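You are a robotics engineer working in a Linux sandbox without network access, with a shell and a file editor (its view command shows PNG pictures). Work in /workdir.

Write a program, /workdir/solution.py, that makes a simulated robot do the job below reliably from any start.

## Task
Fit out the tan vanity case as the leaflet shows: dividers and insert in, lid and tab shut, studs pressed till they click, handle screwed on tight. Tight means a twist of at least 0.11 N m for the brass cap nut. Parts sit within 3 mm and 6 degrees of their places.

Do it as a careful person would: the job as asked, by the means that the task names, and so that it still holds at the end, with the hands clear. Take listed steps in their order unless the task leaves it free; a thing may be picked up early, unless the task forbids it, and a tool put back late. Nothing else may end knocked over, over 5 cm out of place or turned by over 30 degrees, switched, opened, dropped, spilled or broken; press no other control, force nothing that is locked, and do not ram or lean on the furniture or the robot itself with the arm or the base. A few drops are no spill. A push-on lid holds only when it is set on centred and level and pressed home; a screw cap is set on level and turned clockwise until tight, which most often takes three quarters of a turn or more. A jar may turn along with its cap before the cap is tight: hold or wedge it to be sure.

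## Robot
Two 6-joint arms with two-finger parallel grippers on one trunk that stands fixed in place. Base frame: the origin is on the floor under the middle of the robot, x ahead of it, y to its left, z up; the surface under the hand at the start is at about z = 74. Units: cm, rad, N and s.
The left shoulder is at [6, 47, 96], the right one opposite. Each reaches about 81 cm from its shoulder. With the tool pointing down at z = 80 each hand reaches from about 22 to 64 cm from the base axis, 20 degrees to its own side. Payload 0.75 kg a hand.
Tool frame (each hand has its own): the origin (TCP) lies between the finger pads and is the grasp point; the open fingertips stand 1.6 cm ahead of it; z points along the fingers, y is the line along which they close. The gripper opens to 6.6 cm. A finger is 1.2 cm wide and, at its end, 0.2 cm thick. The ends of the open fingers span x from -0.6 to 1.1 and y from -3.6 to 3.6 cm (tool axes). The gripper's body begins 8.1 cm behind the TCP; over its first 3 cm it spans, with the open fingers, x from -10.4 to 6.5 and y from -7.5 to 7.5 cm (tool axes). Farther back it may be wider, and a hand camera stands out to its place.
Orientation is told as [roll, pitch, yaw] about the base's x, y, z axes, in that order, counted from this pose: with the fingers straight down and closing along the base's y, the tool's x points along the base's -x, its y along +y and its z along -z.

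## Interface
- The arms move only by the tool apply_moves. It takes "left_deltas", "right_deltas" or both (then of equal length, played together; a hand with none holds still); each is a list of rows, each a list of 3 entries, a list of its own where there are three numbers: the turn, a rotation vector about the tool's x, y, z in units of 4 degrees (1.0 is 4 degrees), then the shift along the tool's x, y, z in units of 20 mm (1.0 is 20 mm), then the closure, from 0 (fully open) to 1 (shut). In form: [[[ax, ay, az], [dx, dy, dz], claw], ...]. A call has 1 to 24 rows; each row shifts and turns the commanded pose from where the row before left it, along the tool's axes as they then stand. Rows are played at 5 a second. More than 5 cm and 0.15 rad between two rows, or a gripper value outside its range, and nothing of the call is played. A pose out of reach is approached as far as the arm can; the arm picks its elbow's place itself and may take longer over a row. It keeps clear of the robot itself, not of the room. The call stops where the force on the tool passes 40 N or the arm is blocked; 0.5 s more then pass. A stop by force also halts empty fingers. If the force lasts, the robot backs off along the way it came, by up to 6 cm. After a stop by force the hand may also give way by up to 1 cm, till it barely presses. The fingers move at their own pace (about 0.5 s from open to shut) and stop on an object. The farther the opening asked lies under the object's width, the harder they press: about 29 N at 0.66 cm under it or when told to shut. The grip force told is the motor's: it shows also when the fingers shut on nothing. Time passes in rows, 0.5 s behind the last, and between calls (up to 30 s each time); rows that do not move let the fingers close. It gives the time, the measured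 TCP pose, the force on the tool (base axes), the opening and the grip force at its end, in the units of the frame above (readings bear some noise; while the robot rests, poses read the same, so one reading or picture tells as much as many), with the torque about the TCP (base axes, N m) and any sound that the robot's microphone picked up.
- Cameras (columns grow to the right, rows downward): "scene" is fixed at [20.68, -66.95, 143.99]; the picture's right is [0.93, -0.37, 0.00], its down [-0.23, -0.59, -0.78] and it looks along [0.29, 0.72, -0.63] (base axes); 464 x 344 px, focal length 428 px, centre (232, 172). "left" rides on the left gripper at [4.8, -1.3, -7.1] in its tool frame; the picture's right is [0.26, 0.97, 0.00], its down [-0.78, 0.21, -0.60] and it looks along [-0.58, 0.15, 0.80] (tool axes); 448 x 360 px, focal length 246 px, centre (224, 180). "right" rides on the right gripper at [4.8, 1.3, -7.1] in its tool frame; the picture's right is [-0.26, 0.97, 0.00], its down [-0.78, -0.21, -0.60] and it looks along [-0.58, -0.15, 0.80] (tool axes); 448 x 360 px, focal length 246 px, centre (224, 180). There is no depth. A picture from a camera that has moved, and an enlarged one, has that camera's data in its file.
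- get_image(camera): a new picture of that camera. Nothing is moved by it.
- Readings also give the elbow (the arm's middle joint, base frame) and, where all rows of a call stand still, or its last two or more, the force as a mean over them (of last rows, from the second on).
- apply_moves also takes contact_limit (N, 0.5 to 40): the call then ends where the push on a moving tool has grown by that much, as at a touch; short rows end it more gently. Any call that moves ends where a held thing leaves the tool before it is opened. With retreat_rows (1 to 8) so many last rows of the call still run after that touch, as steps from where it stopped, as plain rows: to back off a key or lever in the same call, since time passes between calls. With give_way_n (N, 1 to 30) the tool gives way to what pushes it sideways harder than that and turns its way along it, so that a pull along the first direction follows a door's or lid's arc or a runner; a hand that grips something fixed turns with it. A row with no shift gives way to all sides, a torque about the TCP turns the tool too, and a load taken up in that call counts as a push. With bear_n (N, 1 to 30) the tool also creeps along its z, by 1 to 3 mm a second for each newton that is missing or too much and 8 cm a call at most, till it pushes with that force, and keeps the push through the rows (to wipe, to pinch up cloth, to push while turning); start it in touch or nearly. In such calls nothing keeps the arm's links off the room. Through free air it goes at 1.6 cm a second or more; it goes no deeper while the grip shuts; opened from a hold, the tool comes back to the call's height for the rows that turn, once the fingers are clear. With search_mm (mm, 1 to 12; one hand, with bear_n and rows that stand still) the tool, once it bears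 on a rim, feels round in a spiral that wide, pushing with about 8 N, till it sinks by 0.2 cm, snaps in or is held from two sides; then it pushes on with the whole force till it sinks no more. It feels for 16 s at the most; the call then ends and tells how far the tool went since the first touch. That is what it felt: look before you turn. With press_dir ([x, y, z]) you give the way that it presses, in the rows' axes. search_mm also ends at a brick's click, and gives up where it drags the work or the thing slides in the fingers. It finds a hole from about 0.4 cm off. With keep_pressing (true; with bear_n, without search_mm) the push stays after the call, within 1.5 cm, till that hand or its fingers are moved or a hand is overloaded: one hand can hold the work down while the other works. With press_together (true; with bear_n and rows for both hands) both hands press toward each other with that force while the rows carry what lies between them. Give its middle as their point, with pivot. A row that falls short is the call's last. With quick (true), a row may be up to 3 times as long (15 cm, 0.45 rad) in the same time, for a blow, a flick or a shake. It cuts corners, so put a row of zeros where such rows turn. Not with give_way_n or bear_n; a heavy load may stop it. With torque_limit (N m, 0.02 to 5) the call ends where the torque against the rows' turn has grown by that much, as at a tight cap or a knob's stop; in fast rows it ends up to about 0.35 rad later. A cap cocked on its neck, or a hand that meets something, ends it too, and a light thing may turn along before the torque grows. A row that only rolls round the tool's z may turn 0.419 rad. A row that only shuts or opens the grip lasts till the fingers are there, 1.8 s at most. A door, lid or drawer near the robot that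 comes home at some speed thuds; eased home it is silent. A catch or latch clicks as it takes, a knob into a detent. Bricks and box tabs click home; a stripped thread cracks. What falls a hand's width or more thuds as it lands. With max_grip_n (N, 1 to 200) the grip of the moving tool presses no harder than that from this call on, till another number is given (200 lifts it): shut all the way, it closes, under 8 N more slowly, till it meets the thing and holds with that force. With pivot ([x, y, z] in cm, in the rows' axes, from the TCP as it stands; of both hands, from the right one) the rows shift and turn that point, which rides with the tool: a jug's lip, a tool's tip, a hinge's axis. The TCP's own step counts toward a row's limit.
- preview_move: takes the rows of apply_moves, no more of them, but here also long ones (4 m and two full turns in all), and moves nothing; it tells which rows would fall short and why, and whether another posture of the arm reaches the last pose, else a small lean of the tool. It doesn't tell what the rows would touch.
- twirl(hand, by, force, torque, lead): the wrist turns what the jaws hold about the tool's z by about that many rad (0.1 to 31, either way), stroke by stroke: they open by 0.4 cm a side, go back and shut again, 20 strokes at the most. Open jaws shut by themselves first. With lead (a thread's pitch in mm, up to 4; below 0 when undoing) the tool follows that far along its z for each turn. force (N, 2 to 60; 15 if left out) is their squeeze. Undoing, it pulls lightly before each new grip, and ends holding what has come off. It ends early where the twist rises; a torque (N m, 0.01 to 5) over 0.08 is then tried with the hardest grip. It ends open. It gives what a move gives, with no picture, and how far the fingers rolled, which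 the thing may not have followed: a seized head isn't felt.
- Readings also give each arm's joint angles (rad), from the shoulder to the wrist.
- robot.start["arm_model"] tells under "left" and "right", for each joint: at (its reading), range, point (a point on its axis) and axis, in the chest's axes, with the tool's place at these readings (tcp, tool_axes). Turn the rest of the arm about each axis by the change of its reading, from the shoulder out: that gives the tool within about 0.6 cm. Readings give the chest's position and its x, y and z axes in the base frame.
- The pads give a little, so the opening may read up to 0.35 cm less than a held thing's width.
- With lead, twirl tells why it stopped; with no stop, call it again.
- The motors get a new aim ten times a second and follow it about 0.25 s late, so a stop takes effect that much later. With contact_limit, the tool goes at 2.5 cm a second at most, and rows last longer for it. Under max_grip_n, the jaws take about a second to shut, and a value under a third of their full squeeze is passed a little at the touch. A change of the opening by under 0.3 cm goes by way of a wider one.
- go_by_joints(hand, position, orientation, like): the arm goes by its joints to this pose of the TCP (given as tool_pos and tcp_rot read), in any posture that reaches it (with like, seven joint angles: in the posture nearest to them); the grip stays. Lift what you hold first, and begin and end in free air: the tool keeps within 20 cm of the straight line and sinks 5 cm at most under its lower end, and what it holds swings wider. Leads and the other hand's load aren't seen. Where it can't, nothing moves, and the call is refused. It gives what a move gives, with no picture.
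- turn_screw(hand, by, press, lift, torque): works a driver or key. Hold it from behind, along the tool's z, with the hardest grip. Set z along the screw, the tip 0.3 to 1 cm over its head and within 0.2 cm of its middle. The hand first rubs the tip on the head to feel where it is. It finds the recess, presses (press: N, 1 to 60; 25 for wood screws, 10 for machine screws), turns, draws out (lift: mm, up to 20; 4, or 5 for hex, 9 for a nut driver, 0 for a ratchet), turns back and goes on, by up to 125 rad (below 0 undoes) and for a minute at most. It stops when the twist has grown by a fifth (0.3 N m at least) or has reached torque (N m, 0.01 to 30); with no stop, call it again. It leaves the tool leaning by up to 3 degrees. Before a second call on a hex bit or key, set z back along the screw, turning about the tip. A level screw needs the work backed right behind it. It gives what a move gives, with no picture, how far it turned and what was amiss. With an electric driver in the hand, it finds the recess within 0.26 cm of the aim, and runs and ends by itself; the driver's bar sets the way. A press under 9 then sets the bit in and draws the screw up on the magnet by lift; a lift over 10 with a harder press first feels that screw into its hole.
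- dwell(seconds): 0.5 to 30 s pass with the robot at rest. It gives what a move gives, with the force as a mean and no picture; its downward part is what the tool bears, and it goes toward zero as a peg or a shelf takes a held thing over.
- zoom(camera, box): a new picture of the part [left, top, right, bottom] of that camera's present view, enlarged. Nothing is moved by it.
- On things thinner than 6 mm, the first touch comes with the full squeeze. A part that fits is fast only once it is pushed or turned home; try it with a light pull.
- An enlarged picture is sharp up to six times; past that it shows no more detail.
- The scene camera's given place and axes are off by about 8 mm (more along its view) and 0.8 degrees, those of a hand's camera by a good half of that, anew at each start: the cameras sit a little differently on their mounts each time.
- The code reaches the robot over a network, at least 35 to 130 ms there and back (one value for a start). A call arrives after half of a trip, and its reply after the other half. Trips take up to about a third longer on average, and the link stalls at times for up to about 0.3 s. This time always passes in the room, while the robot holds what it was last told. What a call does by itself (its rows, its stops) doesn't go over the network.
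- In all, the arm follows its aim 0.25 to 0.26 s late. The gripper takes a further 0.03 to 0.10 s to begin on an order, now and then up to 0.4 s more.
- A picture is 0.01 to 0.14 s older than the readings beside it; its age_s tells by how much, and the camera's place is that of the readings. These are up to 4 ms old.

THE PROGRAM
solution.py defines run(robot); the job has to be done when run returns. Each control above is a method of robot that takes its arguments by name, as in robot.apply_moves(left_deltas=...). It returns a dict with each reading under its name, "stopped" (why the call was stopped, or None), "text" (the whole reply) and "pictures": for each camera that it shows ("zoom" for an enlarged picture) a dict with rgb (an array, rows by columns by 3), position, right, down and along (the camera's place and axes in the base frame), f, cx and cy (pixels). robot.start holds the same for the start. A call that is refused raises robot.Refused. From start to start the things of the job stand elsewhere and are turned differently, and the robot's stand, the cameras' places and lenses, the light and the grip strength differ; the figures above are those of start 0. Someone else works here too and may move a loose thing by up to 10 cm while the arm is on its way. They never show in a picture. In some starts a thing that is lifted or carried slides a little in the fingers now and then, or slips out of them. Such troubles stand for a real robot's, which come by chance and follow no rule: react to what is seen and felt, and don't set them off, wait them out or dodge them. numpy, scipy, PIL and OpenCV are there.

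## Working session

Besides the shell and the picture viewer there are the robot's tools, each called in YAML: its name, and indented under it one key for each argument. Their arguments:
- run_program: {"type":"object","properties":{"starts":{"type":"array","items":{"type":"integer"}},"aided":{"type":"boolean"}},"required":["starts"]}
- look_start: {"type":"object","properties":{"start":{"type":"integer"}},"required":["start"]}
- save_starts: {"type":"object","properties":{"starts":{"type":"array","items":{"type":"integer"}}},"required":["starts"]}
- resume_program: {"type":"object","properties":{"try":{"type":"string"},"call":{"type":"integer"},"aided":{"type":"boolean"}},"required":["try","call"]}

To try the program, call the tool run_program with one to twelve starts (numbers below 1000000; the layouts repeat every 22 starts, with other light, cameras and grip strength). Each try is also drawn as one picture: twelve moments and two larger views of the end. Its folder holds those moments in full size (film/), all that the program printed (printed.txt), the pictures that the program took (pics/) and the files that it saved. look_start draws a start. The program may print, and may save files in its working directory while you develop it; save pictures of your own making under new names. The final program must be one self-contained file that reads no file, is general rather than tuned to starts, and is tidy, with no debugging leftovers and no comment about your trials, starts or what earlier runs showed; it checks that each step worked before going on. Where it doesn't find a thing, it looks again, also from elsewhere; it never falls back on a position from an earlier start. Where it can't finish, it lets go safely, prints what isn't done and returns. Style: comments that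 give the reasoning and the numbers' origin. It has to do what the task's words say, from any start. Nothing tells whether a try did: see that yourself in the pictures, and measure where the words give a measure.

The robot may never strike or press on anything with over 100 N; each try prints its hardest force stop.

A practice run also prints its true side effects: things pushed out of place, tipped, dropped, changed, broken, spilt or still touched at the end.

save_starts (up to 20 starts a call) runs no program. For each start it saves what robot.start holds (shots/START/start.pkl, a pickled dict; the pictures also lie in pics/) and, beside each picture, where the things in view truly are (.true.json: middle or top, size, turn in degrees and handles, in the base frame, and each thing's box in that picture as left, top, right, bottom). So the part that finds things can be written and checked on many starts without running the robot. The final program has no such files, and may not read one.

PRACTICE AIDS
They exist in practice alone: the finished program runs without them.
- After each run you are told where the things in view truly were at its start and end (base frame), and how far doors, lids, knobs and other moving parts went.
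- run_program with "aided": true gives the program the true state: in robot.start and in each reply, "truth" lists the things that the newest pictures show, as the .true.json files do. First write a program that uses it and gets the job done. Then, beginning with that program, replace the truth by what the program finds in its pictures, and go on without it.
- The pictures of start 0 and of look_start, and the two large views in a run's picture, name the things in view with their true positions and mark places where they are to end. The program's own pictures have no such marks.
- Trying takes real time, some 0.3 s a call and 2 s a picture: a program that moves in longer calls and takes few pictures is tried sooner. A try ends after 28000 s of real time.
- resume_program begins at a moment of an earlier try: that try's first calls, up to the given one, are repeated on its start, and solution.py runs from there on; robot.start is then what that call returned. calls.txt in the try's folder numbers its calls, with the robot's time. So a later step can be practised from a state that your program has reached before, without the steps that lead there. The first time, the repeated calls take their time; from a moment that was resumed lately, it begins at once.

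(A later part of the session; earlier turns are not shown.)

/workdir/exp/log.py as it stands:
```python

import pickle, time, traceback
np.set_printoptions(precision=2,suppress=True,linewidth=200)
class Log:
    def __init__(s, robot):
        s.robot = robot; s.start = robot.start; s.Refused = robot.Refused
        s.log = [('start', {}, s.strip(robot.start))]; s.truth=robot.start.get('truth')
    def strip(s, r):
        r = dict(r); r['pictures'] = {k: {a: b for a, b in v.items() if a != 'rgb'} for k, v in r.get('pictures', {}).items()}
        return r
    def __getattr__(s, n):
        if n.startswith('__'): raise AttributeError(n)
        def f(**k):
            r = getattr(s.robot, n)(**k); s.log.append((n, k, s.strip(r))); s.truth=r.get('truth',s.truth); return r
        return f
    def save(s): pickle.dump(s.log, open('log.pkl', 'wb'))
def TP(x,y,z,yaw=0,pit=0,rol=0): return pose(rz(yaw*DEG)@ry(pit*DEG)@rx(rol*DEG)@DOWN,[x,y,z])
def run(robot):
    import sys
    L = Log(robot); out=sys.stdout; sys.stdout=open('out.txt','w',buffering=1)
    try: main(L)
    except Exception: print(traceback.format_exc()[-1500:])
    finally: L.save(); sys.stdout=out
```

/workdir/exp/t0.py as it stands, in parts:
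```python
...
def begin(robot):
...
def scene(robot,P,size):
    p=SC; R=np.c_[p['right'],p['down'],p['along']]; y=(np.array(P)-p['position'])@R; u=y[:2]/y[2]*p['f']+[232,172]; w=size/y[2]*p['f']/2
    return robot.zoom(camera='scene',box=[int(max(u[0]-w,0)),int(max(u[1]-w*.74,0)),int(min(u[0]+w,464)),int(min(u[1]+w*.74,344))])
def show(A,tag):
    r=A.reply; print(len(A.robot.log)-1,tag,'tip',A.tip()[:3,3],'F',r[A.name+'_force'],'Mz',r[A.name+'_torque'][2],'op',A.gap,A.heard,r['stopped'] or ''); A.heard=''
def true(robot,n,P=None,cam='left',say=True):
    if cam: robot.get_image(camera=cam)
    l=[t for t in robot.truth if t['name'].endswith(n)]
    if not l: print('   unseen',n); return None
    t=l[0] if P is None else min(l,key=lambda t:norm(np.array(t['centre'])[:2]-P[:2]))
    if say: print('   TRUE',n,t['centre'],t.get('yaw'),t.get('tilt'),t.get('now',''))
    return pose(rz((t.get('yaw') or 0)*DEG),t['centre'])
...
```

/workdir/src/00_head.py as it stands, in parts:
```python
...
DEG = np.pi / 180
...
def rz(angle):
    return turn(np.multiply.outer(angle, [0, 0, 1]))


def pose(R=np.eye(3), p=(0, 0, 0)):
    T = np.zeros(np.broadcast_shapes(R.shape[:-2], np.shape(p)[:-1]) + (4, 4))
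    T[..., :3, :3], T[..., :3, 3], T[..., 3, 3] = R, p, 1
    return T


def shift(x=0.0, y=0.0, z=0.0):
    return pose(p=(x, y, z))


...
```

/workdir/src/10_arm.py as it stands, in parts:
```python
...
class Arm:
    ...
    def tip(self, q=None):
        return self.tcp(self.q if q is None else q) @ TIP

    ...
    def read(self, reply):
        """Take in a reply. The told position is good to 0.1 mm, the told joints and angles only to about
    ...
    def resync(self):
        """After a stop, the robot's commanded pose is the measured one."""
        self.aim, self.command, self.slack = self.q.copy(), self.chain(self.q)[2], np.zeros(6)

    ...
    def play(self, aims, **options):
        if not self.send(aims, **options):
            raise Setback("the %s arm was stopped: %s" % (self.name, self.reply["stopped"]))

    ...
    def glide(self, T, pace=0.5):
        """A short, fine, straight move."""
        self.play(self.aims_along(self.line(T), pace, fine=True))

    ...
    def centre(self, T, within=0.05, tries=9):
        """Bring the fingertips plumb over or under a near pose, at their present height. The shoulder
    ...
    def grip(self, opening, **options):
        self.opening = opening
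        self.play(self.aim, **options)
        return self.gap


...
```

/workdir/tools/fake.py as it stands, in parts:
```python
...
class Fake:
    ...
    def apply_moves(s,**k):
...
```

```bash
cd /workdir && tools/out
```

```text
16 at tip [ 36.99 -14.55 75.39] F [-0.6, -2.5, 5.6] Mz 0.02 op 4.22 
17 grip tip [ 37.04 -14.61 75.37] F [-0.2, -1.9, 6.9] Mz 0.03 op 2.67 
20 put tip [37.16 4.14 74.44] F [-3.0, -7.1, 6.1] Mz -0.04 op 2.67 
26 at tip [ 45.62 -12.34 75.86] F [-2.7, -2.2, 3.1] Mz -0.08 op 2.97 
27 grip tip [ 45.62 -12.32 75.87] F [-6.5, -5.4, 2.7] Mz -0.04 op 1.62 
30 put tip [40.89 5.47 74.84] F [-7.5, -11.2, 5.8] Mz -0.01 op 1.62 
42 at tip [58.96 6.96 74.4 ] F [-5.5, 4.7, 3.4] Mz -0.02 op 4.16 
43 grip tip [59.17 7.22 74.4 ] F [-5.9, 3.5, 5.1] Mz 0.02 op 2.67 
 TRUE collar [44.8, 26.6, 86.3] -120.0 1 
 want [44.96 26.81] corr [0.22 0.17]
48 hover tip [45.19 27. 85.86] F [0.2, 1.2, 3.3] Mz -0.07 op 2.67 
49 down tip [45.27 27.01 85.52] F [-7.3, 3.4, 14.6] Mz -0.09 op 2.67 
50 wiggled tip [45.52 26.96 85.48] F [1.6, -0.6, 10.7] Mz -0.02 op 2.67 
51 wiggled tip [45.74 27.12 85.31] F [5.6, -2.3, 7.7] Mz 0.01 op 2.51 
 TRUE collar [45.6, 27.1, 84.5] -87.0 66 
63 at tip [37.06 3.99 74.18] F [-3.6, 3.3, 3.6] Mz 0.01 op 4.22 
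64 grip tip [37.24 4.16 74.17] F [-3.8, 6.4, 4.0] Mz 0.02 op 2.57 
 TRUE collar [36.0, 18.7, 86.3] -124.0 0 
 want [36.04 18.79] corr [0.11 0.08]
69 hover tip [36.13 18.88 85.59] F [0.7, -1.2, 1.7] Mz 0.06 op 2.57 
70 down tip [35.89 18.98 84.69] F [-2.3, 1.2, 0.8] Mz 0.02 op 2.51 
 TRUE collar [36.0, 18.7, 83.6] -119.0 0 
79 at tip [30.04 30.22 75.96] F [-0.3, -0.3, 2.8] Mz -0.01 op 3.0 
80 grip tip [30.07 30.21 75.94] F [3.2, -0.9, 3.4] Mz 0.03 op 1.49 
 TRUE vanity case [40.3, 22.8, 77.9] 42.0 0 
 TRUE handle [40.1, 22.5, 87.6] 41.0 0 
 want [40.3 22.8] corr [0.24 0.31]
93 hover tip [40.58 23.2 87.54] F [0.8, -0.1, 3.0] Mz 0.01 op 1.49 
94 down tip [40.58 23.17 87.44] F [-5.2, 3.7, 14.1] Mz -0.04 op 1.49 
95 wiggled tip [40.37 22.9 86.84] F [-0.2, -1.3, 10.1] Mz 0.0 op 1.49 
 TRUE handle [40.2, 22.7, 86.4] 42.0 8 
97 deep tip [40.41 22.91 86.81] F [-3.4, -0.5, 21.2] Mz -0.01 op 1.49 
 TRUE handle [40.1, 22.8, 86.4] 43.0 9 
 TRUE nut [41.0, 5.5, 75.0] -12.0 0 
105 at tip [40.97 5.51 74.66] F [0.0, -0.3, 2.6] Mz -0.02 op 2.97 
106 grip tip [40.92 5.51 74.61] F [-1.8, 1.1, 1.9] Mz -0.04 op 1.68 
 TRUE vanity case [40.3, 22.8, 77.9] 42.0 0 
 TRUE nut [35.8, 18.7, 87.0] 138.0 1 
 want [35.84 18.79] corr [0.06 0.07]
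114 hover tip [35.94 18.88 86.07] F [-2.3, -0.2, 0.5] Mz -0.04 op 1.68 
115 down tip [35.86 18.93 85.74] F [-0.1, -1.4, 3.0] Mz 0.01 op 1.68 
 TRUE nut [35.8, 18.8, 86.1] 138.0 0 
117 turn tip [35.72 19.07 85.5 ] F [0.0, 1.5, 0.8] Mz 0.05 op 1.68 
 TRUE nut [35.7, 18.9, 85.9] 111.0 0 
119 turn tip [35.6 19.17 85.5 ] F [1.2, -1.4, 1.5] Mz 0.07 op 1.68 
 TRUE nut [35.5, 19.0, 85.9] 84.0 0 
121 turn tip [35.46 19.29 85.49] F [1.5, -2.5, 2.1] Mz 0.02 op 1.68 
 TRUE nut [35.4, 19.2, 85.9] 56.0 0 
123 turn tip [35.36 19.44 85.48] F [0.2, 0.1, 1.4] Mz 0.04 op 1.68 
 TRUE nut [35.3, 19.3, 85.9] 28.0 0 
125 turn tip [35.33 19.51 85.45] F [0.3, -1.0, 1.9] Mz 0.03 op 1.68 
 TRUE nut [35.3, 19.4, 85.9] 0.0 0 
127 turn tip [35.3 19.64 85.45] F [-3.3, 0.7, 0.2] Mz 0.04 op 1.68 
 TRUE nut [35.2, 19.5, 85.9] -27.0 0 
129 turn tip [35.49 19.65 85.44] F [-1.7, 0.2, 2.2] Mz 0.03 op 1.68 
 TRUE nut [35.4, 19.5, 85.9] -55.0 0 
131 turn tip [35.64 19.58 85.44] F [-1.7, 0.0, 1.8] Mz 0.02 op 1.68 
 TRUE nut [35.6, 19.4, 85.9] -82.0 0 
133 turn tip [35.78 19.49 85.43] F [-1.7, 0.4, 3.1] Mz 0.01 op 1.68 
 TRUE nut [35.7, 19.3, 85.8] -111.0 0 
135 turn tip [35.89 19.37 85.43] F [-0.6, 0.8, 3.9] Mz 0.0 op 1.68 
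 TRUE nut [35.8, 19.2, 85.8] -139.0 0 
```

```bash
cd /workdir && tail -1 runs/021_start5/calls.txt; cat > exp/t6.py <<'E'
def main(robot):
    L,R=begin(robot); H=np.array([35.8,19.2,86])
    def spin(a,step,**k):
        n=int(np.ceil(abs(a)/step))
        for part in np.array_split(np.arange(n),-(-n//24)):
            aims=L.aim+np.outer(np.arange(1,len(part)+1),[0,0,0,0,0,a/n]); rows=[[[0,0,L.sense*a/n/(4*DEG)],[0,0,0],1-L.opening/6.6]]*len(part)
            L.command=L.command@pose(rz(L.sense*a/n*len(part))); L.aim=aims[-1]
            L.read(robot.apply_moves(left_deltas=rows,**k)); L.heard+=str(L.reply.get('heard',''))
            if L.reply['stopped']: L.resync(); return False
        return True
    def mean(): L.play([L.aim]*5); r=L.reply; print('   ',{k:v for k,v in r.items() if 'left' in k and ('mean' in k or 'torque' in k)},'lag6',round((L.q-L.aim)[5]*1e3,1),'q6',L.q[5].round(3))
    for i in range(9):
        L.grip(3.2); spin(2.8-L.q[5],0.41); N=true(robot,'nut',H); T=L.tip(); T=pose(T[:3,:3],[*N[:2,3],N[2,3]-0.4])@shift(0.25); 
        L.glide(T); L.centre(T); L.grip(0); show(L,'grip')
        ok=spin(-5.5,0.2,torque_limit=0.1); show(L,'spun'); true(robot,'nut',H); true(robot,'vanity case',cam='scene')
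        if not ok: break
    mean()
    for i in range(14):
        spin(-0.04,0.05); mean(); show(L,'tight'); true(robot,'nut',H,cam='scene'); true(robot,'vanity case',cam=None)
    scene(robot,H,20)
E
cat src/00_head.py src/10_arm.py exp/log.py exp/t0.py exp/t6.py > solution.py;  timeout 60 python tools/fake.py 5 2>&1| grep -v TRUE | tail -3
```

```text
274 330.4 s zoom
  File "/workdir/solution.py", line 247, in line
    raise Setback("out of the %s arm's reach" % self.name)
solution.Setback: out of the left arm's reach
```

resume_program:
  try: "021_start5"
  call: 274
  aided: true

```text
start 5: the program ran to its end; ended at 534 s after 159 calls; force stops 0; side effects: none; picture: runs/022_start5/film.png
truly, at the start (base frame, cm): tan vanity case middle [44.9, 18.1, 77.9], turned 84.0 degrees; long divider middle [47.1, 39.4, 76.8], turned 2.0 degrees; short divider middle [47.3, 35.0, 76.8], turned 2.0 degrees; cream jewellery insert middle [30.6, 9.2, 75.3], turned -100.0 degrees; leather handle middle [30.7, 29.3, 75.5], turned -60.0 degrees; brass handle collar middle [58.9, 6.9, 74.3], turned -120.0 degrees; brass handle collar middle [36.9, -14.5, 75.3], turned -136.0 degrees; brass cap nut middle [45.6, -12.4, 76.0], turned -23.0 degrees; brass cap nut middle [59.3, -21.5, 75.0], turned -102.0 degrees; brass corner stud middle [63.3, -13.0, 74.8], turned 66.0 degrees; brass corner stud middle [39.9, -0.3, 74.8], turned 6.0 degrees; brass corner stud middle [26.4, -3.8, 74.8], turned -98.0 degrees; brass corner stud middle [42.5, 5.5, 74.8], turned 170.0 degrees; closing tab middle [35.7, 19.1, 94.7], turned to 85.0 degrees (shut 0.0, open 100.0); vanity case lid middle [37.4, 19.0, 87.1], turned to 102.0 degrees (shut 0.0,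 open 102.0); divider stand middle [47.2, 37.2, 75.0], turned -88.0 degrees
truly, at the end (base frame, cm): tan vanity case middle [26.5, 31.8, 77.9], turned 1.0 degrees; short divider middle [47.4, 35.5, 76.8], turned -3.0 degrees; cream jewellery insert middle [24.7, 7.9, 75.3], turned -67.0 degrees; leather handle middle [26.6, 31.1, 85.2], turned -7.0 degrees; brass handle collar middle [34.1, 33.1, 83.6], turned -149.0 degrees; brass handle collar middle [20.5, 31.7, 83.6], turned 30.0 degrees; brass cap nut middle [20.5, 31.8, 85.4], turned 21.0 degrees; brass cap nut middle [59.3, -21.5, 75.0], turned -102.0 degrees; brass corner stud middle [63.3, -13.0, 74.8], turned 66.0 degrees; brass corner stud middle [39.9, -0.3, 74.8], turned 6.0 degrees; brass corner stud middle [26.4, -3.8, 74.8], turned -98.0 degrees; brass corner stud middle [19.1, 27.6, 83.5], turned 128.0 degrees; vanity case lid middle [26.5, 31.8, 82.5], turned to -0.0 degrees (shut 0.0, open 102.0); closing tab middle [26.6, 26.1, 80.8], turned to 0.0 degrees (shut 0.0, open 100.0); brown oil bottle middle [30.8, 48.3, 77.3], turned -90.0 degrees; white cleaner bottle middle [30.8, 54.3, 77.7], turned -90.0 degrees
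truly, parts that move: closing tab turns from 0 (shut) to 100 (open) degrees: 85 at the start, 0 to 85 on the way, 0 at the end; vanity case lid turns from 0 (shut) to 102 (open) degrees: 102 at the start, -0 to 102 on the way, -0 at the end
```

```bash
cd /workdir && tools/out | tr '\n' '~' | sed 's/~ TRUE/ /g; s/vanity //g' | tr '~' '\n'
```

```text
 TRUE nut [35.8, 19.2, 85.8] -139.0 0 
10 grip tip [35.96 19.06 84.83] F [-3.6, 3.7, 0.9] Mz 0.01 op 1.65 
12 spun tip [36.12 19.26 84.75] F [-1.4, 1.0, 2.7] Mz 0.03 op 1.58   nut [35.8, 19.2, 85.8] -84.0 0   case [40.3, 23.1, 77.9] 40.0 0   nut [35.8, 19.4, 85.8] -85.0 0 
22 grip tip [35.94 19.18 86.11] F [1.6, -2.1, 0.0] Mz 0.01 op 1.65 
24 spun tip [36.15 19.39 86.19] F [0.6, -1.5, -0.6] Mz 0.0 op 1.62   nut [35.8, 19.4, 85.7] -38.0 1   case [40.4, 23.2, 77.9] 40.0 0   nut [35.8, 19.3, 85.7] -38.0 0 
33 grip tip [35.94 19.18 84.71] F [-0.2, 0.3, 3.1] Mz -0.03 op 1.58 
35 spun tip [36.07 19.41 84.65] F [0.8, -1.1, 2.9] Mz 0.01 op 1.58   nut [35.7, 19.4, 85.6] 6.0 0   case [40.3, 23.2, 77.9] 40.0 0   nut [35.8, 19.5, 85.6] 17.0 0 
45 grip tip [35.95 19.36 85.45] F [-0.1, 0.2, 0.2] Mz 0.03 op 1.68 
47 spun tip [36.07 19.48 85.52] F [0.9, -2.1, 0.5] Mz 0.03 op 1.65   nut [35.8, 19.4, 85.6] 60.0 1   case [40.3, 23.3, 77.9] 41.0 0   nut [35.7, 19.4, 85.5] 60.0 0 
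55 grip tip [35.87 19.25 84.81] F [0.1, -0.3, 5.0] Mz -0.02 op 1.62 
57 spun tip [35.82 19.44 84.69] F [-1.5, 0.8, 4.5] Mz -0.01 op 1.58   nut [35.5, 19.4, 85.4] 98.0 0   case [40.1, 23.2, 77.9] 40.0 0   nut [32.6, 21.3, 85.4] 73.0 0 
68 grip tip [32.73 21.1 85.39] F [2.0, -2.5, -2.1] Mz 0.06 op 0.0 
70 spun tip [32.83 21.35 85.48] F [2.2, -2.3, -2.0] Mz 0.02 op 0.0   nut [31.6, 22.9, 85.4] 70.0 0   case [37.0, 25.5, 77.9] 26.0 0   nut [27.4, 23.0, 85.4] 66.0 0 
83 grip tip [27.49 22.81 85.04] F [1.5, -2.1, 0.5] Mz 0.02 op 0.0 
85 spun tip [27.71 23.1 85.03] F [1.1, -2.1, -1.4] Mz 0.0 op 0.0   nut [25.1, 24.6, 85.4] 60.0 0   case [30.6, 26.8, 77.9] 22.0 0   nut [23.9, 26.0, 85.4] 48.0 0 
96 grip tip [24.05 25.8 84.78] F [1.0, -1.7, -2.6] Mz 0.04 op 0.0 
98 spun tip [24.35 26.15 84.78] F [2.2, -1.7, -1.9] Mz 0.02 op 0.0   nut [22.5, 28.1, 85.4] 41.0 0   case [28.4, 29.3, 77.9] 12.0 0   nut [21.5, 29.5, 85.4] 28.0 0 
111 grip tip [21.71 29.43 84.99] F [2.1, -1.6, -1.1] Mz 0.0 op 0.0 
113 spun tip [22.01 29.61 85. ] F [2.5, -1.9, -2.5] Mz -0.02 op 0.0   nut [20.5, 31.8, 85.4] 21.0 0   case [26.5, 31.8, 77.9] 1.0 0 
 {'left_mean force': [1.88, -2.88, -2.16], 'left_torque': [-0.05, -0.08, -0.04]} lag6 38.6 q6 -2.714
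 {'left_mean force': [1.44, -1.81, -0.44], 'left_torque': [0.09, 0.1, 0.0]} lag6 41.9 q6 -2.751
118 tight tip [22. 29.56 85. ] F [2.1, -1.7, -0.2] Mz 0.0 op 0.0   nut [20.5, 31.8, 85.4] 21.0 0   case [26.5, 31.8, 77.9] 1.0 0 
 {'left_mean force': [1.74, -1.67, -0.29], 'left_torque': [0.08, 0.11, 0.03]} lag6 41.8 q6 -2.791
121 tight tip [22.01 29.52 84.99] F [1.5, -1.9, 1.1] Mz 0.03 op 0.0   nut [20.5, 31.8, 85.4] 21.0 0   case [26.5, 31.8, 77.9] 1.0 0 
 {'left_mean force': [0.23, -0.63, -1.85], 'left_torque': [-0.12, -0.16, -0.02]} lag6 33.0 q6 -2.84
124 tight tip [21.92 29.59 85.01] F [-0.1, -0.5, -1.9] Mz -0.02 op 0.0   nut [20.5, 31.8, 85.4] 21.0 0   case [26.5, 31.8, 77.9] 1.0 0 
 {'left_mean force': [1.36, -1.96, -0.4], 'left_torque': [0.08, 0.09, 0.02]} lag6 36.7 q6 -2.876
127 tight tip [21.94 29.56 85.01] F [1.5, -1.8, 0.5] Mz 0.02 op 0.0   nut [20.5, 31.8, 85.4] 21.0 0   case [26.5, 31.8, 77.9] 1.0 0 
 {'left_mean force': [1.6, -1.57, -0.23], 'left_torque': [0.09, 0.09, 0.02]} lag6 37.7 q6 -2.915
130 tight tip [21.96 29.52 85. ] F [2.0, -1.5, 1.4] Mz 0.02 op 0.0   nut [20.5, 31.8, 85.4] 21.0 0   case [26.5, 31.8, 77.9] 1.0 0 
 {'left_mean force': [1.28, -1.4, -0.07], 'left_torque': [0.09, 0.13, 0.0]} lag6 36.0 q6 -2.957
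133 tight tip [21.98 29.51 84.99] F [2.3, -0.4, 0.2] Mz 0.0 op 0.0   nut [20.5, 31.8, 85.4] 21.0 0   case [26.5, 31.8, 77.9] 1.0 0 
 {'left_mean force': [-1.2, 0.76, -0.75], 'left_torque': [-0.07, -0.15, -0.01]} lag6 28.0 q6 -3.005
136 tight tip [21.96 29.48 85.01] F [-1.1, 0.2, -1.6] Mz -0.01 op 0.0   nut [20.5, 31.8, 85.4] 21.0 0   case [26.5, 31.8, 77.9] 1.0 0 
 {'left_mean force': [-1.02, 0.24, -0.21], 'left_torque': [-0.01, -0.05, -0.04]} lag6 28.8 q6 -3.044
139 tight tip [21.93 29.5 85.03] F [-1.1, 1.2, 0.4] Mz -0.04 op 0.0   nut [20.5, 31.8, 85.4] 21.0 0   case [26.5, 31.8, 77.9] 1.0 0 
 {'left_mean force': [0.17, 0.51, -0.21], 'left_torque': [0.0, 0.08, 0.03]} lag6 52.9 q6 -3.06
142 tight tip [21.93 29.47 85.03] F [0.7, 0.3, 0.1] Mz 0.03 op 0.0   nut [20.5, 31.8, 85.4] 21.0 0   case [26.5, 31.8, 77.9] 1.0 0 
 {'left_mean force': [0.05, 0.33, -0.34], 'left_torque': [-0.01, 0.06, 0.02]} lag6 92.9 q6 -3.06
145 tight tip [21.93 29.46 85.04] F [0.3, 0.4, 0.3] Mz 0.02 op 0.0   nut [20.5, 31.8, 85.4] 21.0 0   case [26.5, 31.8, 77.9] 1.0 0 
 {'left_mean force': [1.03, -0.73, -0.21], 'left_torque': [0.06, 0.11, 0.0]} lag6 135.0 q6 -3.058
148 tight tip [21.83 29.37 85.06] F [0.1, -0.2, -0.7] Mz 0.0 op 0.0   nut [20.5, 31.8, 85.4] 21.0 0   case [26.5, 31.8, 77.9] 1.0 0 
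 {'left_mean force': [0.8, -0.57, -0.25], 'left_torque': [0.05, 0.08, 0.01]} lag6 178.7 q6 -3.054
151 tight tip [21.75 29.28 85.06] F [1.0, 0.3, -0.4] Mz 0.01 op 0.0   nut [20.5, 31.8, 85.4] 21.0 0   case [26.5, 31.8, 77.9] 1.0 0 
 {'left_mean force': [0.93, -0.56, -0.14], 'left_torque': [0.08, 0.12, 0.03]} lag6 219.8 q6 -3.053
154 tight tip [21.63 29.14 85.07] F [1.4, -0.5, 0.5] Mz 0.03 op 0.0   nut [20.5, 31.8, 85.4] 21.0 0   case [26.5, 31.8, 77.9] 1.0 0 
 {'left_mean force': [-1.16, 0.73, -0.58], 'left_torque': [-0.02, -0.07, 0.0]} lag6 251.9 q6 -3.061
157 tight tip [21.46 28.98 85.06] F [-1.6, -0.5, -1.0] Mz 0.0 op 0.0   nut [20.5, 31.8, 85.4] 21.0 0   case [26.5, 31.8, 77.9] 1.0 0 
```

```bash
cd /workdir; ls; ls src exp tools runs; cat src/00_head.py src/10_arm.py
```

```text
exp
pics
runs
shots
solution.py
src
start0
tmp
tools
exp:
a1.py
a2.py
a3.py
a4.py
a5.py
a6.py
a7.py
ba.py
base.py
cal.py
e1.py
e2.py
e3.py
e4.py
e5.py
e6.py
e7.py
e8.py
e9.py
fitk.py
log.py
m2.py
m3.py
meas.py
sfm.py
t0.py
t1.py
t2.py
t3.py
t4.py
t5.py
t6.py

runs:
002_start0
003_start3
004_start3
004_start5
005_start5
006_start5
007_start5
008_start5
009_start5
010_start5
011_start5
012_start5
012_start9
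013_start9
014_start5
015_start5
016_start5
017_start5
018_start5
019_start5
020_start5
021_start5
022_start5

src:
00_head.py
10_arm.py

tools:
fake.py
lay.py
mont.py
out
ser.py
"""Fit out the vanity case: dividers, insert, lid, tab, studs, collars, handle and cap nuts.

Units are cm, rad and N. A pose is a 4 x 4 matrix in the base frame.
"""
import itertools

import cv2
import numpy as np
from scipy import linalg, ndimage
from scipy.spatial.transform import Rotation

TABLE = 74.0                          # height of the work surface, as the task gives it
DOWN = np.diag([-1.0, 1.0, -1.0])     # tool axes with the fingers straight down
UP = np.array([0.0, 0.0, 1.0])
DEG = np.pi / 180


class Setback(Exception):
    """A step did not work out; it may be tried again after a fresh look."""


# ---------------------------------------------------------------- geometry

def turn(vector):
    """Rotation matrices for any stack of rotation vectors."""
    vector = np.array(vector, float)
    return Rotation.from_rotvec(vector.reshape(-1, 3)).as_matrix().reshape(vector.shape + (3,))


def turn_vector(R):
    return Rotation.from_matrix(R.reshape(-1, 3, 3)).as_rotvec().reshape(R.shape[:-1])


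def rx(angle):
    return turn(np.multiply.outer(angle, [1, 0, 0]))


def ry(angle):
    return turn(np.multiply.outer(angle, [0, 1, 0]))


def rz(angle):
    return turn(np.multiply.outer(angle, [0, 0, 1]))


def pose(R=np.eye(3), p=(0, 0, 0)):
    T = np.zeros(np.broadcast_shapes(R.shape[:-2], np.shape(p)[:-1]) + (4, 4))
    T[..., :3, :3], T[..., :3, 3], T[..., 3, 3] = R, p, 1
    return T


def shift(x=0.0, y=0.0, z=0.0):
    return pose(p=(x, y, z))


def moved(T, points):
    """Points (n x 3) carried by a pose or by each of a stack of poses."""
    return np.asarray(points, float) @ np.swapaxes(T[..., :3, :3], -1, -2) + T[..., None, :3, 3]


def twist(x):
    """The pose for six small numbers: a shift and a rotation vector."""
    return pose(turn(x[..., 3:]), x[..., :3])


def yaw_of(T):
    return np.arctan2(T[1, 0], T[0, 0])


def norm(v):
    return np.linalg.norm(v, axis=-1)


def unit(v):
    return v / np.maximum(norm(v), 1e-9)[..., None]


inv = np.linalg.inv


# ---------------------------------------------------------------- arms

JOINTS = [0, 1, 3, 4, 5, 6]           # the third of the seven listed joints is fixed
WIDEST = 6.6
TIP = shift(0.4, 0, 1.6)              # middle of the fingertips' ends in the tool frame
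# Half the play that friction leaves between a joint and its aim, found by driving each joint slowly
# to and fro. The shoulder's is per cm of reach, since its friction grows with the load.
PLAY = np.array([2.0, 0.33, 4.5, 1.0, 1.5, 1.5]) * 1e-3
DROOP = 0.19e-3                       # the middle of the shoulder's play lies this far down, per cm of reach


class Arm:
    """One arm. q are joint angles as the motors read them; poses are where the fingertips truly are."""

    def __init__(self, robot, name):
        self.robot, self.name = robot, name
        model = robot.start["arm_model"][name]
        points = np.array(model["point"])
        self.shoulder = points[1] + robot.start["chest position"]
        self.sense = np.sign(model["axis"][0][2])       # the arms mirror each other
        self.limits = np.array(model["range"])[JOINTS]
        upper = points[3] - points[1]
        self.upper, self.fore = norm(upper), norm(points[5] - points[3])
        self.hand = norm(model["tcp"] - points[5])
        heading = rz(self.sense * model["at"][0])[:, 0]
        self.crook = np.arctan2(upper @ heading, upper[2]) - model["at"][1]
        self.offset, self.sag, self.base = np.zeros(6), np.zeros(3), np.eye(4)
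        self.read(robot.start)
        self.told_mount = inv(self.told) @ told_camera(robot.start["pictures"][name])
        self.mount = self.told_mount
        self.resync()
        self.trim, self.opening, self.heard = np.zeros(6), WIDEST, ""

    def chain(self, q):
        """Elbow, wrist and TCP pose of the ideal arm."""
        R = rz(self.sense * q[..., 0])
        elbow = self.shoulder + self.upper * (R @ ry(q[..., 1] + self.crook))[..., 2]
        R = R @ ry(q[..., 1] + q[..., 2])
        wrist = elbow + self.fore * R[..., 2]
        R = R @ rz(self.sense * q[..., 3]) @ ry(q[..., 4]) @ rz(self.sense * q[..., 5])
        return elbow, wrist, pose(R, wrist + self.hand * R[..., 2])

    def unchain(self, T):
        """Joint angles of the ideal arm for TCP poses, elbow up; nan where they are out of reach."""
        d = T[..., :3, 3] - self.hand * T[..., :3, 2] - self.shoulder
        heading, span = np.arctan2(d[..., 1], d[..., 0]), norm(d)
        with np.errstate(invalid="ignore"):
            rise = np.arccos((span ** 2 + self.upper ** 2 - self.fore ** 2) / (2 * span * self.upper))
            fall = np.arccos((span ** 2 + self.fore ** 2 - self.upper ** 2) / (2 * span * self.fore))
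        line = np.arccos(d[..., 2] / span)
        lean, slope = line - rise - self.crook, line + np.nan_to_num(fall)
        W = np.swapaxes(rz(heading) @ ry(slope), -1, -2) @ T[..., :3, :3]
        side = np.where(W[..., 0, 2] < 0, -1, 1)        # keeps the forearm's roll within a quarter turn
        roll = np.arctan2(side * W[..., 1, 2], side * W[..., 0, 2])
        spin = np.arctan2(side * W[..., 2, 1], -side * W[..., 2, 0])
        bend = side * np.arccos(np.clip(W[..., 2, 2], -1, 1))
        s = self.sense
        return np.stack([s * heading, lean, slope - lean, s * roll, bend, s * spin], -1)

    def flex(self, q):
        """True minus read joint angles: fixed offsets, and a sag that grows with each pitch joint's lever."""
        out = np.sin(np.stack([q[..., 1] + self.crook, q[..., 1] + q[..., 2],
                               q[..., 1] + q[..., 2] + q[..., 4]], -1))
        error = self.offset + np.zeros_like(q)
        error[..., [1, 2, 4]] += self.sag * (out @ [[1, 0, 0], [0.7, 1, 0], [0.2, 0.3, 1]] - [1.3, 1, 0])
        return error

    def tcp(self, q):
        return self.base @ self.chain(q + self.flex(q))[2]

    def tip(self, q=None):
        return self.tcp(self.q if q is None else q) @ TIP

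    def solve(self, T):
        """Read joint angles that put the fingertips at the poses T; nan where the arm can't."""
        q = self.unchain(inv(self.base) @ T @ inv(TIP))
        q = q - self.flex(q - self.offset)
        low, high = self.limits[:, 0] + 0.06, self.limits[:, 1] - 0.06
        low[2] = 0.5                                    # a nearly straight elbow can't be steered
        return np.where(((q > low) & (q < high)).all(-1)[..., None], q, np.nan)

    def read(self, reply):
        """Take in a reply. The told position is good to 0.1 mm, the told joints and angles only to about
        0.6 and 1.2 mrad, so the three are blended with those weights."""
        self.reply = reply
        n = self.name
        self.told = pose(Rotation.from_euler("xyz", reply[n + "_tcp_rot"]).as_matrix() @ DOWN, reply[n + "_tool_pos"])
        q = np.array(reply[n + "_joint angles"])[JOINTS]
        D = inv(self.told) @ self.chain(q + np.vstack([np.zeros(6), 1e-4 * np.eye(6)]))[2]
        miss = np.c_[D[:, :3, 3] / 0.01, turn_vector(D[:, :3, :3]) / 1.2e-3]
        A = np.vstack([(miss[1:] - miss[0]).T / 1e-4, np.eye(6) / 0.6e-3])
        self.q = q - np.linalg.lstsq(A, np.r_[miss[0], np.zeros(6)], rcond=None)[0]
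        self.gap = reply[n + "_opening"]

    def reach(self, q):
        return norm((self.chain(q)[1] - self.shoulder)[..., :2])

    def aim_for(self, q, slack):
        """The aim that holds the joints at q, each at the place slack (-1 to 1) within its play."""
        lead = slack * PLAY
        lead[1] = (lead[1] - DROOP) * self.reach(q)
        return q + lead

    def resync(self):
        """After a stop, the robot's commanded pose is the measured one."""
        self.aim, self.command, self.slack = self.q.copy(), self.chain(self.q)[2], np.zeros(6)

    def strides(self, path):
        """Lengths of a joint path's steps at the tool, with 1 rad counted as 30 cm."""
        T = self.chain(path)[2]
        D = inv(T[:-1]) @ T[1:]
        return np.maximum(norm(D[:, :3, 3]), 30 * norm(turn_vector(D[:, :3, :3])))

    def rows(self, aims):
        """The rows that take the commanded pose on through these joint aims."""
        rows = []
        for T in self.chain(aims)[2]:
            D = inv(self.command) @ T
            spin, way = np.round(turn_vector(D[:3, :3]) / (4 * DEG), 2), np.round(D[:3, 3] / 2, 2)
            self.command = self.command @ pose(turn(spin * 4 * DEG), way * 2)
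            rows.append([spin.tolist(), way.tolist(), 1 - self.opening / WIDEST])
        self.aim = aims[-1].copy()
        return rows

    def send(self, aims, **options):
        """Play joint aims, one a row. Tells whether all were played."""
        aims = np.vstack([self.aim, aims])
        splits = (self.strides(aims) / 4.4).astype(int) + 1         # a row may go 5 cm and 0.15 rad
        aims = np.vstack([np.linspace(a, b, n + 1)[1:] for a, b, n in zip(aims, aims[1:], splits)])
        for part in np.array_split(aims, -(-len(aims) // 24)):
            self.read(self.robot.apply_moves(**{self.name + "_deltas": self.rows(part)}, **options))
            self.heard += str(self.reply.get("heard", ""))
            if self.reply["stopped"]:
                self.resync()
                return False
        return True

    def play(self, aims, **options):
        if not self.send(aims, **options):
            raise Setback("the %s arm was stopped: %s" % (self.name, self.reply["stopped"]))

    def aims_along(self, path, pace, fine=False):
        """Aims that follow a path of joint angles at up to pace cm a row. Each joint's aim leads it by
        its play, so that the arm keeps to the path in spite of friction. A fine move also carries on
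        the error that the aim has at present, and goes in even steps; others ease in and out."""
        path = densify(np.vstack([self.q, path]))
        done = np.r_[0, np.cumsum(self.strides(path) / pace + 1e-6)]
        steps = np.ones(max(round(done[-1]), 1)) if fine else np.r_[0.5, np.ones(int(done[-1])), 0.6, 0.25]
        marks = np.cumsum(steps) / steps.sum() * done[-1]
        trim = self.aim - self.aim_for(self.q, self.slack) if fine else self.trim
        aims, last = [], self.q
        for q in np.stack([np.interp(marks, done, joint) for joint in path.T], -1):
            moving = abs(q - last) > 1.5e-3
            self.slack, last = np.where(moving, np.sign(q - last), self.slack), np.where(moving, q, last)
            aims.append(self.aim_for(q, self.slack) + trim)
        return np.array(aims)

    def follow(self, path, pace=3.5):
        """A move through free air. What it misses by trims the aims of the moves that follow."""
        self.play(self.aims_along(path, pace))
        self.trim = self.trim + 0.3 * np.clip(path[-1] - self.q, -0.01, 0.01)

    def line(self, T, start=None):
        """Joint path for a straight move of the fingertips."""
        path = self.solve(between(self.tip() if start is None else start, T))
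        if np.isnan(path[-1]).any():
            raise Setback("out of the %s arm's reach" % self.name)
        return path[~np.isnan(path[:, 0])]

    def glide(self, T, pace=0.5):
        """A short, fine, straight move."""
        self.play(self.aims_along(self.line(T), pace, fine=True))

    def wrist_shift(self, way):
        """The change of the two wrist joints that moves the fingertips by a level way (x, y)."""
        J = (self.tip(self.q + 1e-4 * np.eye(6)[3:5]) - self.tip())[:, :2, 3].T / 1e-4
        return np.r_[0, 0, 0, np.linalg.solve(J.T @ J + 4 * np.eye(2), J.T @ way), 0]

    def centre(self, T, within=0.05, tries=9):
        """Bring the fingertips plumb over or under a near pose, at their present height. The shoulder
        moves in jerks and is left alone. The wrist has the least play and the shortest lever, so it
        makes up for what the heavy joints leave; 2 mm by the wrist tilt the tool by half a degree."""
        for attempt in range(tries):
            now = self.tip()
            skew = turn_vector(T[:3, :3] @ now[:3, :3].T)
            if norm((T - now)[:2, 3]) < within * (1 + attempt / 8) and norm(skew * [0.5, 0.5, 1]) < within / 5:
                break
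            need = np.nan_to_num(self.solve(shift(z=(now - T)[2, 3]) @ T) - self.q)
            need[:3] *= [abs(need[0]) > 4e-3, False, abs(need[2]) > 5e-3]
            need += self.wrist_shift((T - self.tip(self.q + need))[:2, 3])
            slack = np.where(abs(need) > 1.5e-3, np.sign(need), self.slack * [0.6, 1, 0.6, 1, 1, 1])
            aim = self.aim + 0.6 * need + 0.7 * (slack - self.slack) * PLAY
            self.slack = slack
            # The robot passes over changes under about 2 mm, so the shoulder's aim first makes a
            # larger detour within its play, which moves nothing.
            self.play([aim - [0, np.copysign(0.012, slack[1]), 0, 0, 0, 0], aim])

    def grip(self, opening, **options):
        self.opening = opening
        self.play(self.aim, **options)
        return self.gap


def densify(path, step=0.02):
    """The same joint path with no gap over step rad."""
    parts = [np.linspace(a, b, int(abs(b - a).max() / step) + 2)[1:] for a, b in zip(path, path[1:])]
    return np.vstack([path[:1]] + parts)


def between(A, B, step=0.7):
    """Poses along the straight way from A to B."""
    spin, way = turn_vector(B[:3, :3] @ A[:3, :3].T), (B - A)[:3, 3]
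    share = np.linspace(0, 1, int(max(norm(way), 12 * norm(spin)) / step) + 2)[:, None]
    return pose(turn(share * spin) @ A[:3, :3], A[:3, 3] + share * way)


def told_camera(picture):
    u, _, v = np.linalg.svd(np.c_[picture["right"], picture["down"], picture["along"]])
    return pose(u @ v, picture["position"])
```

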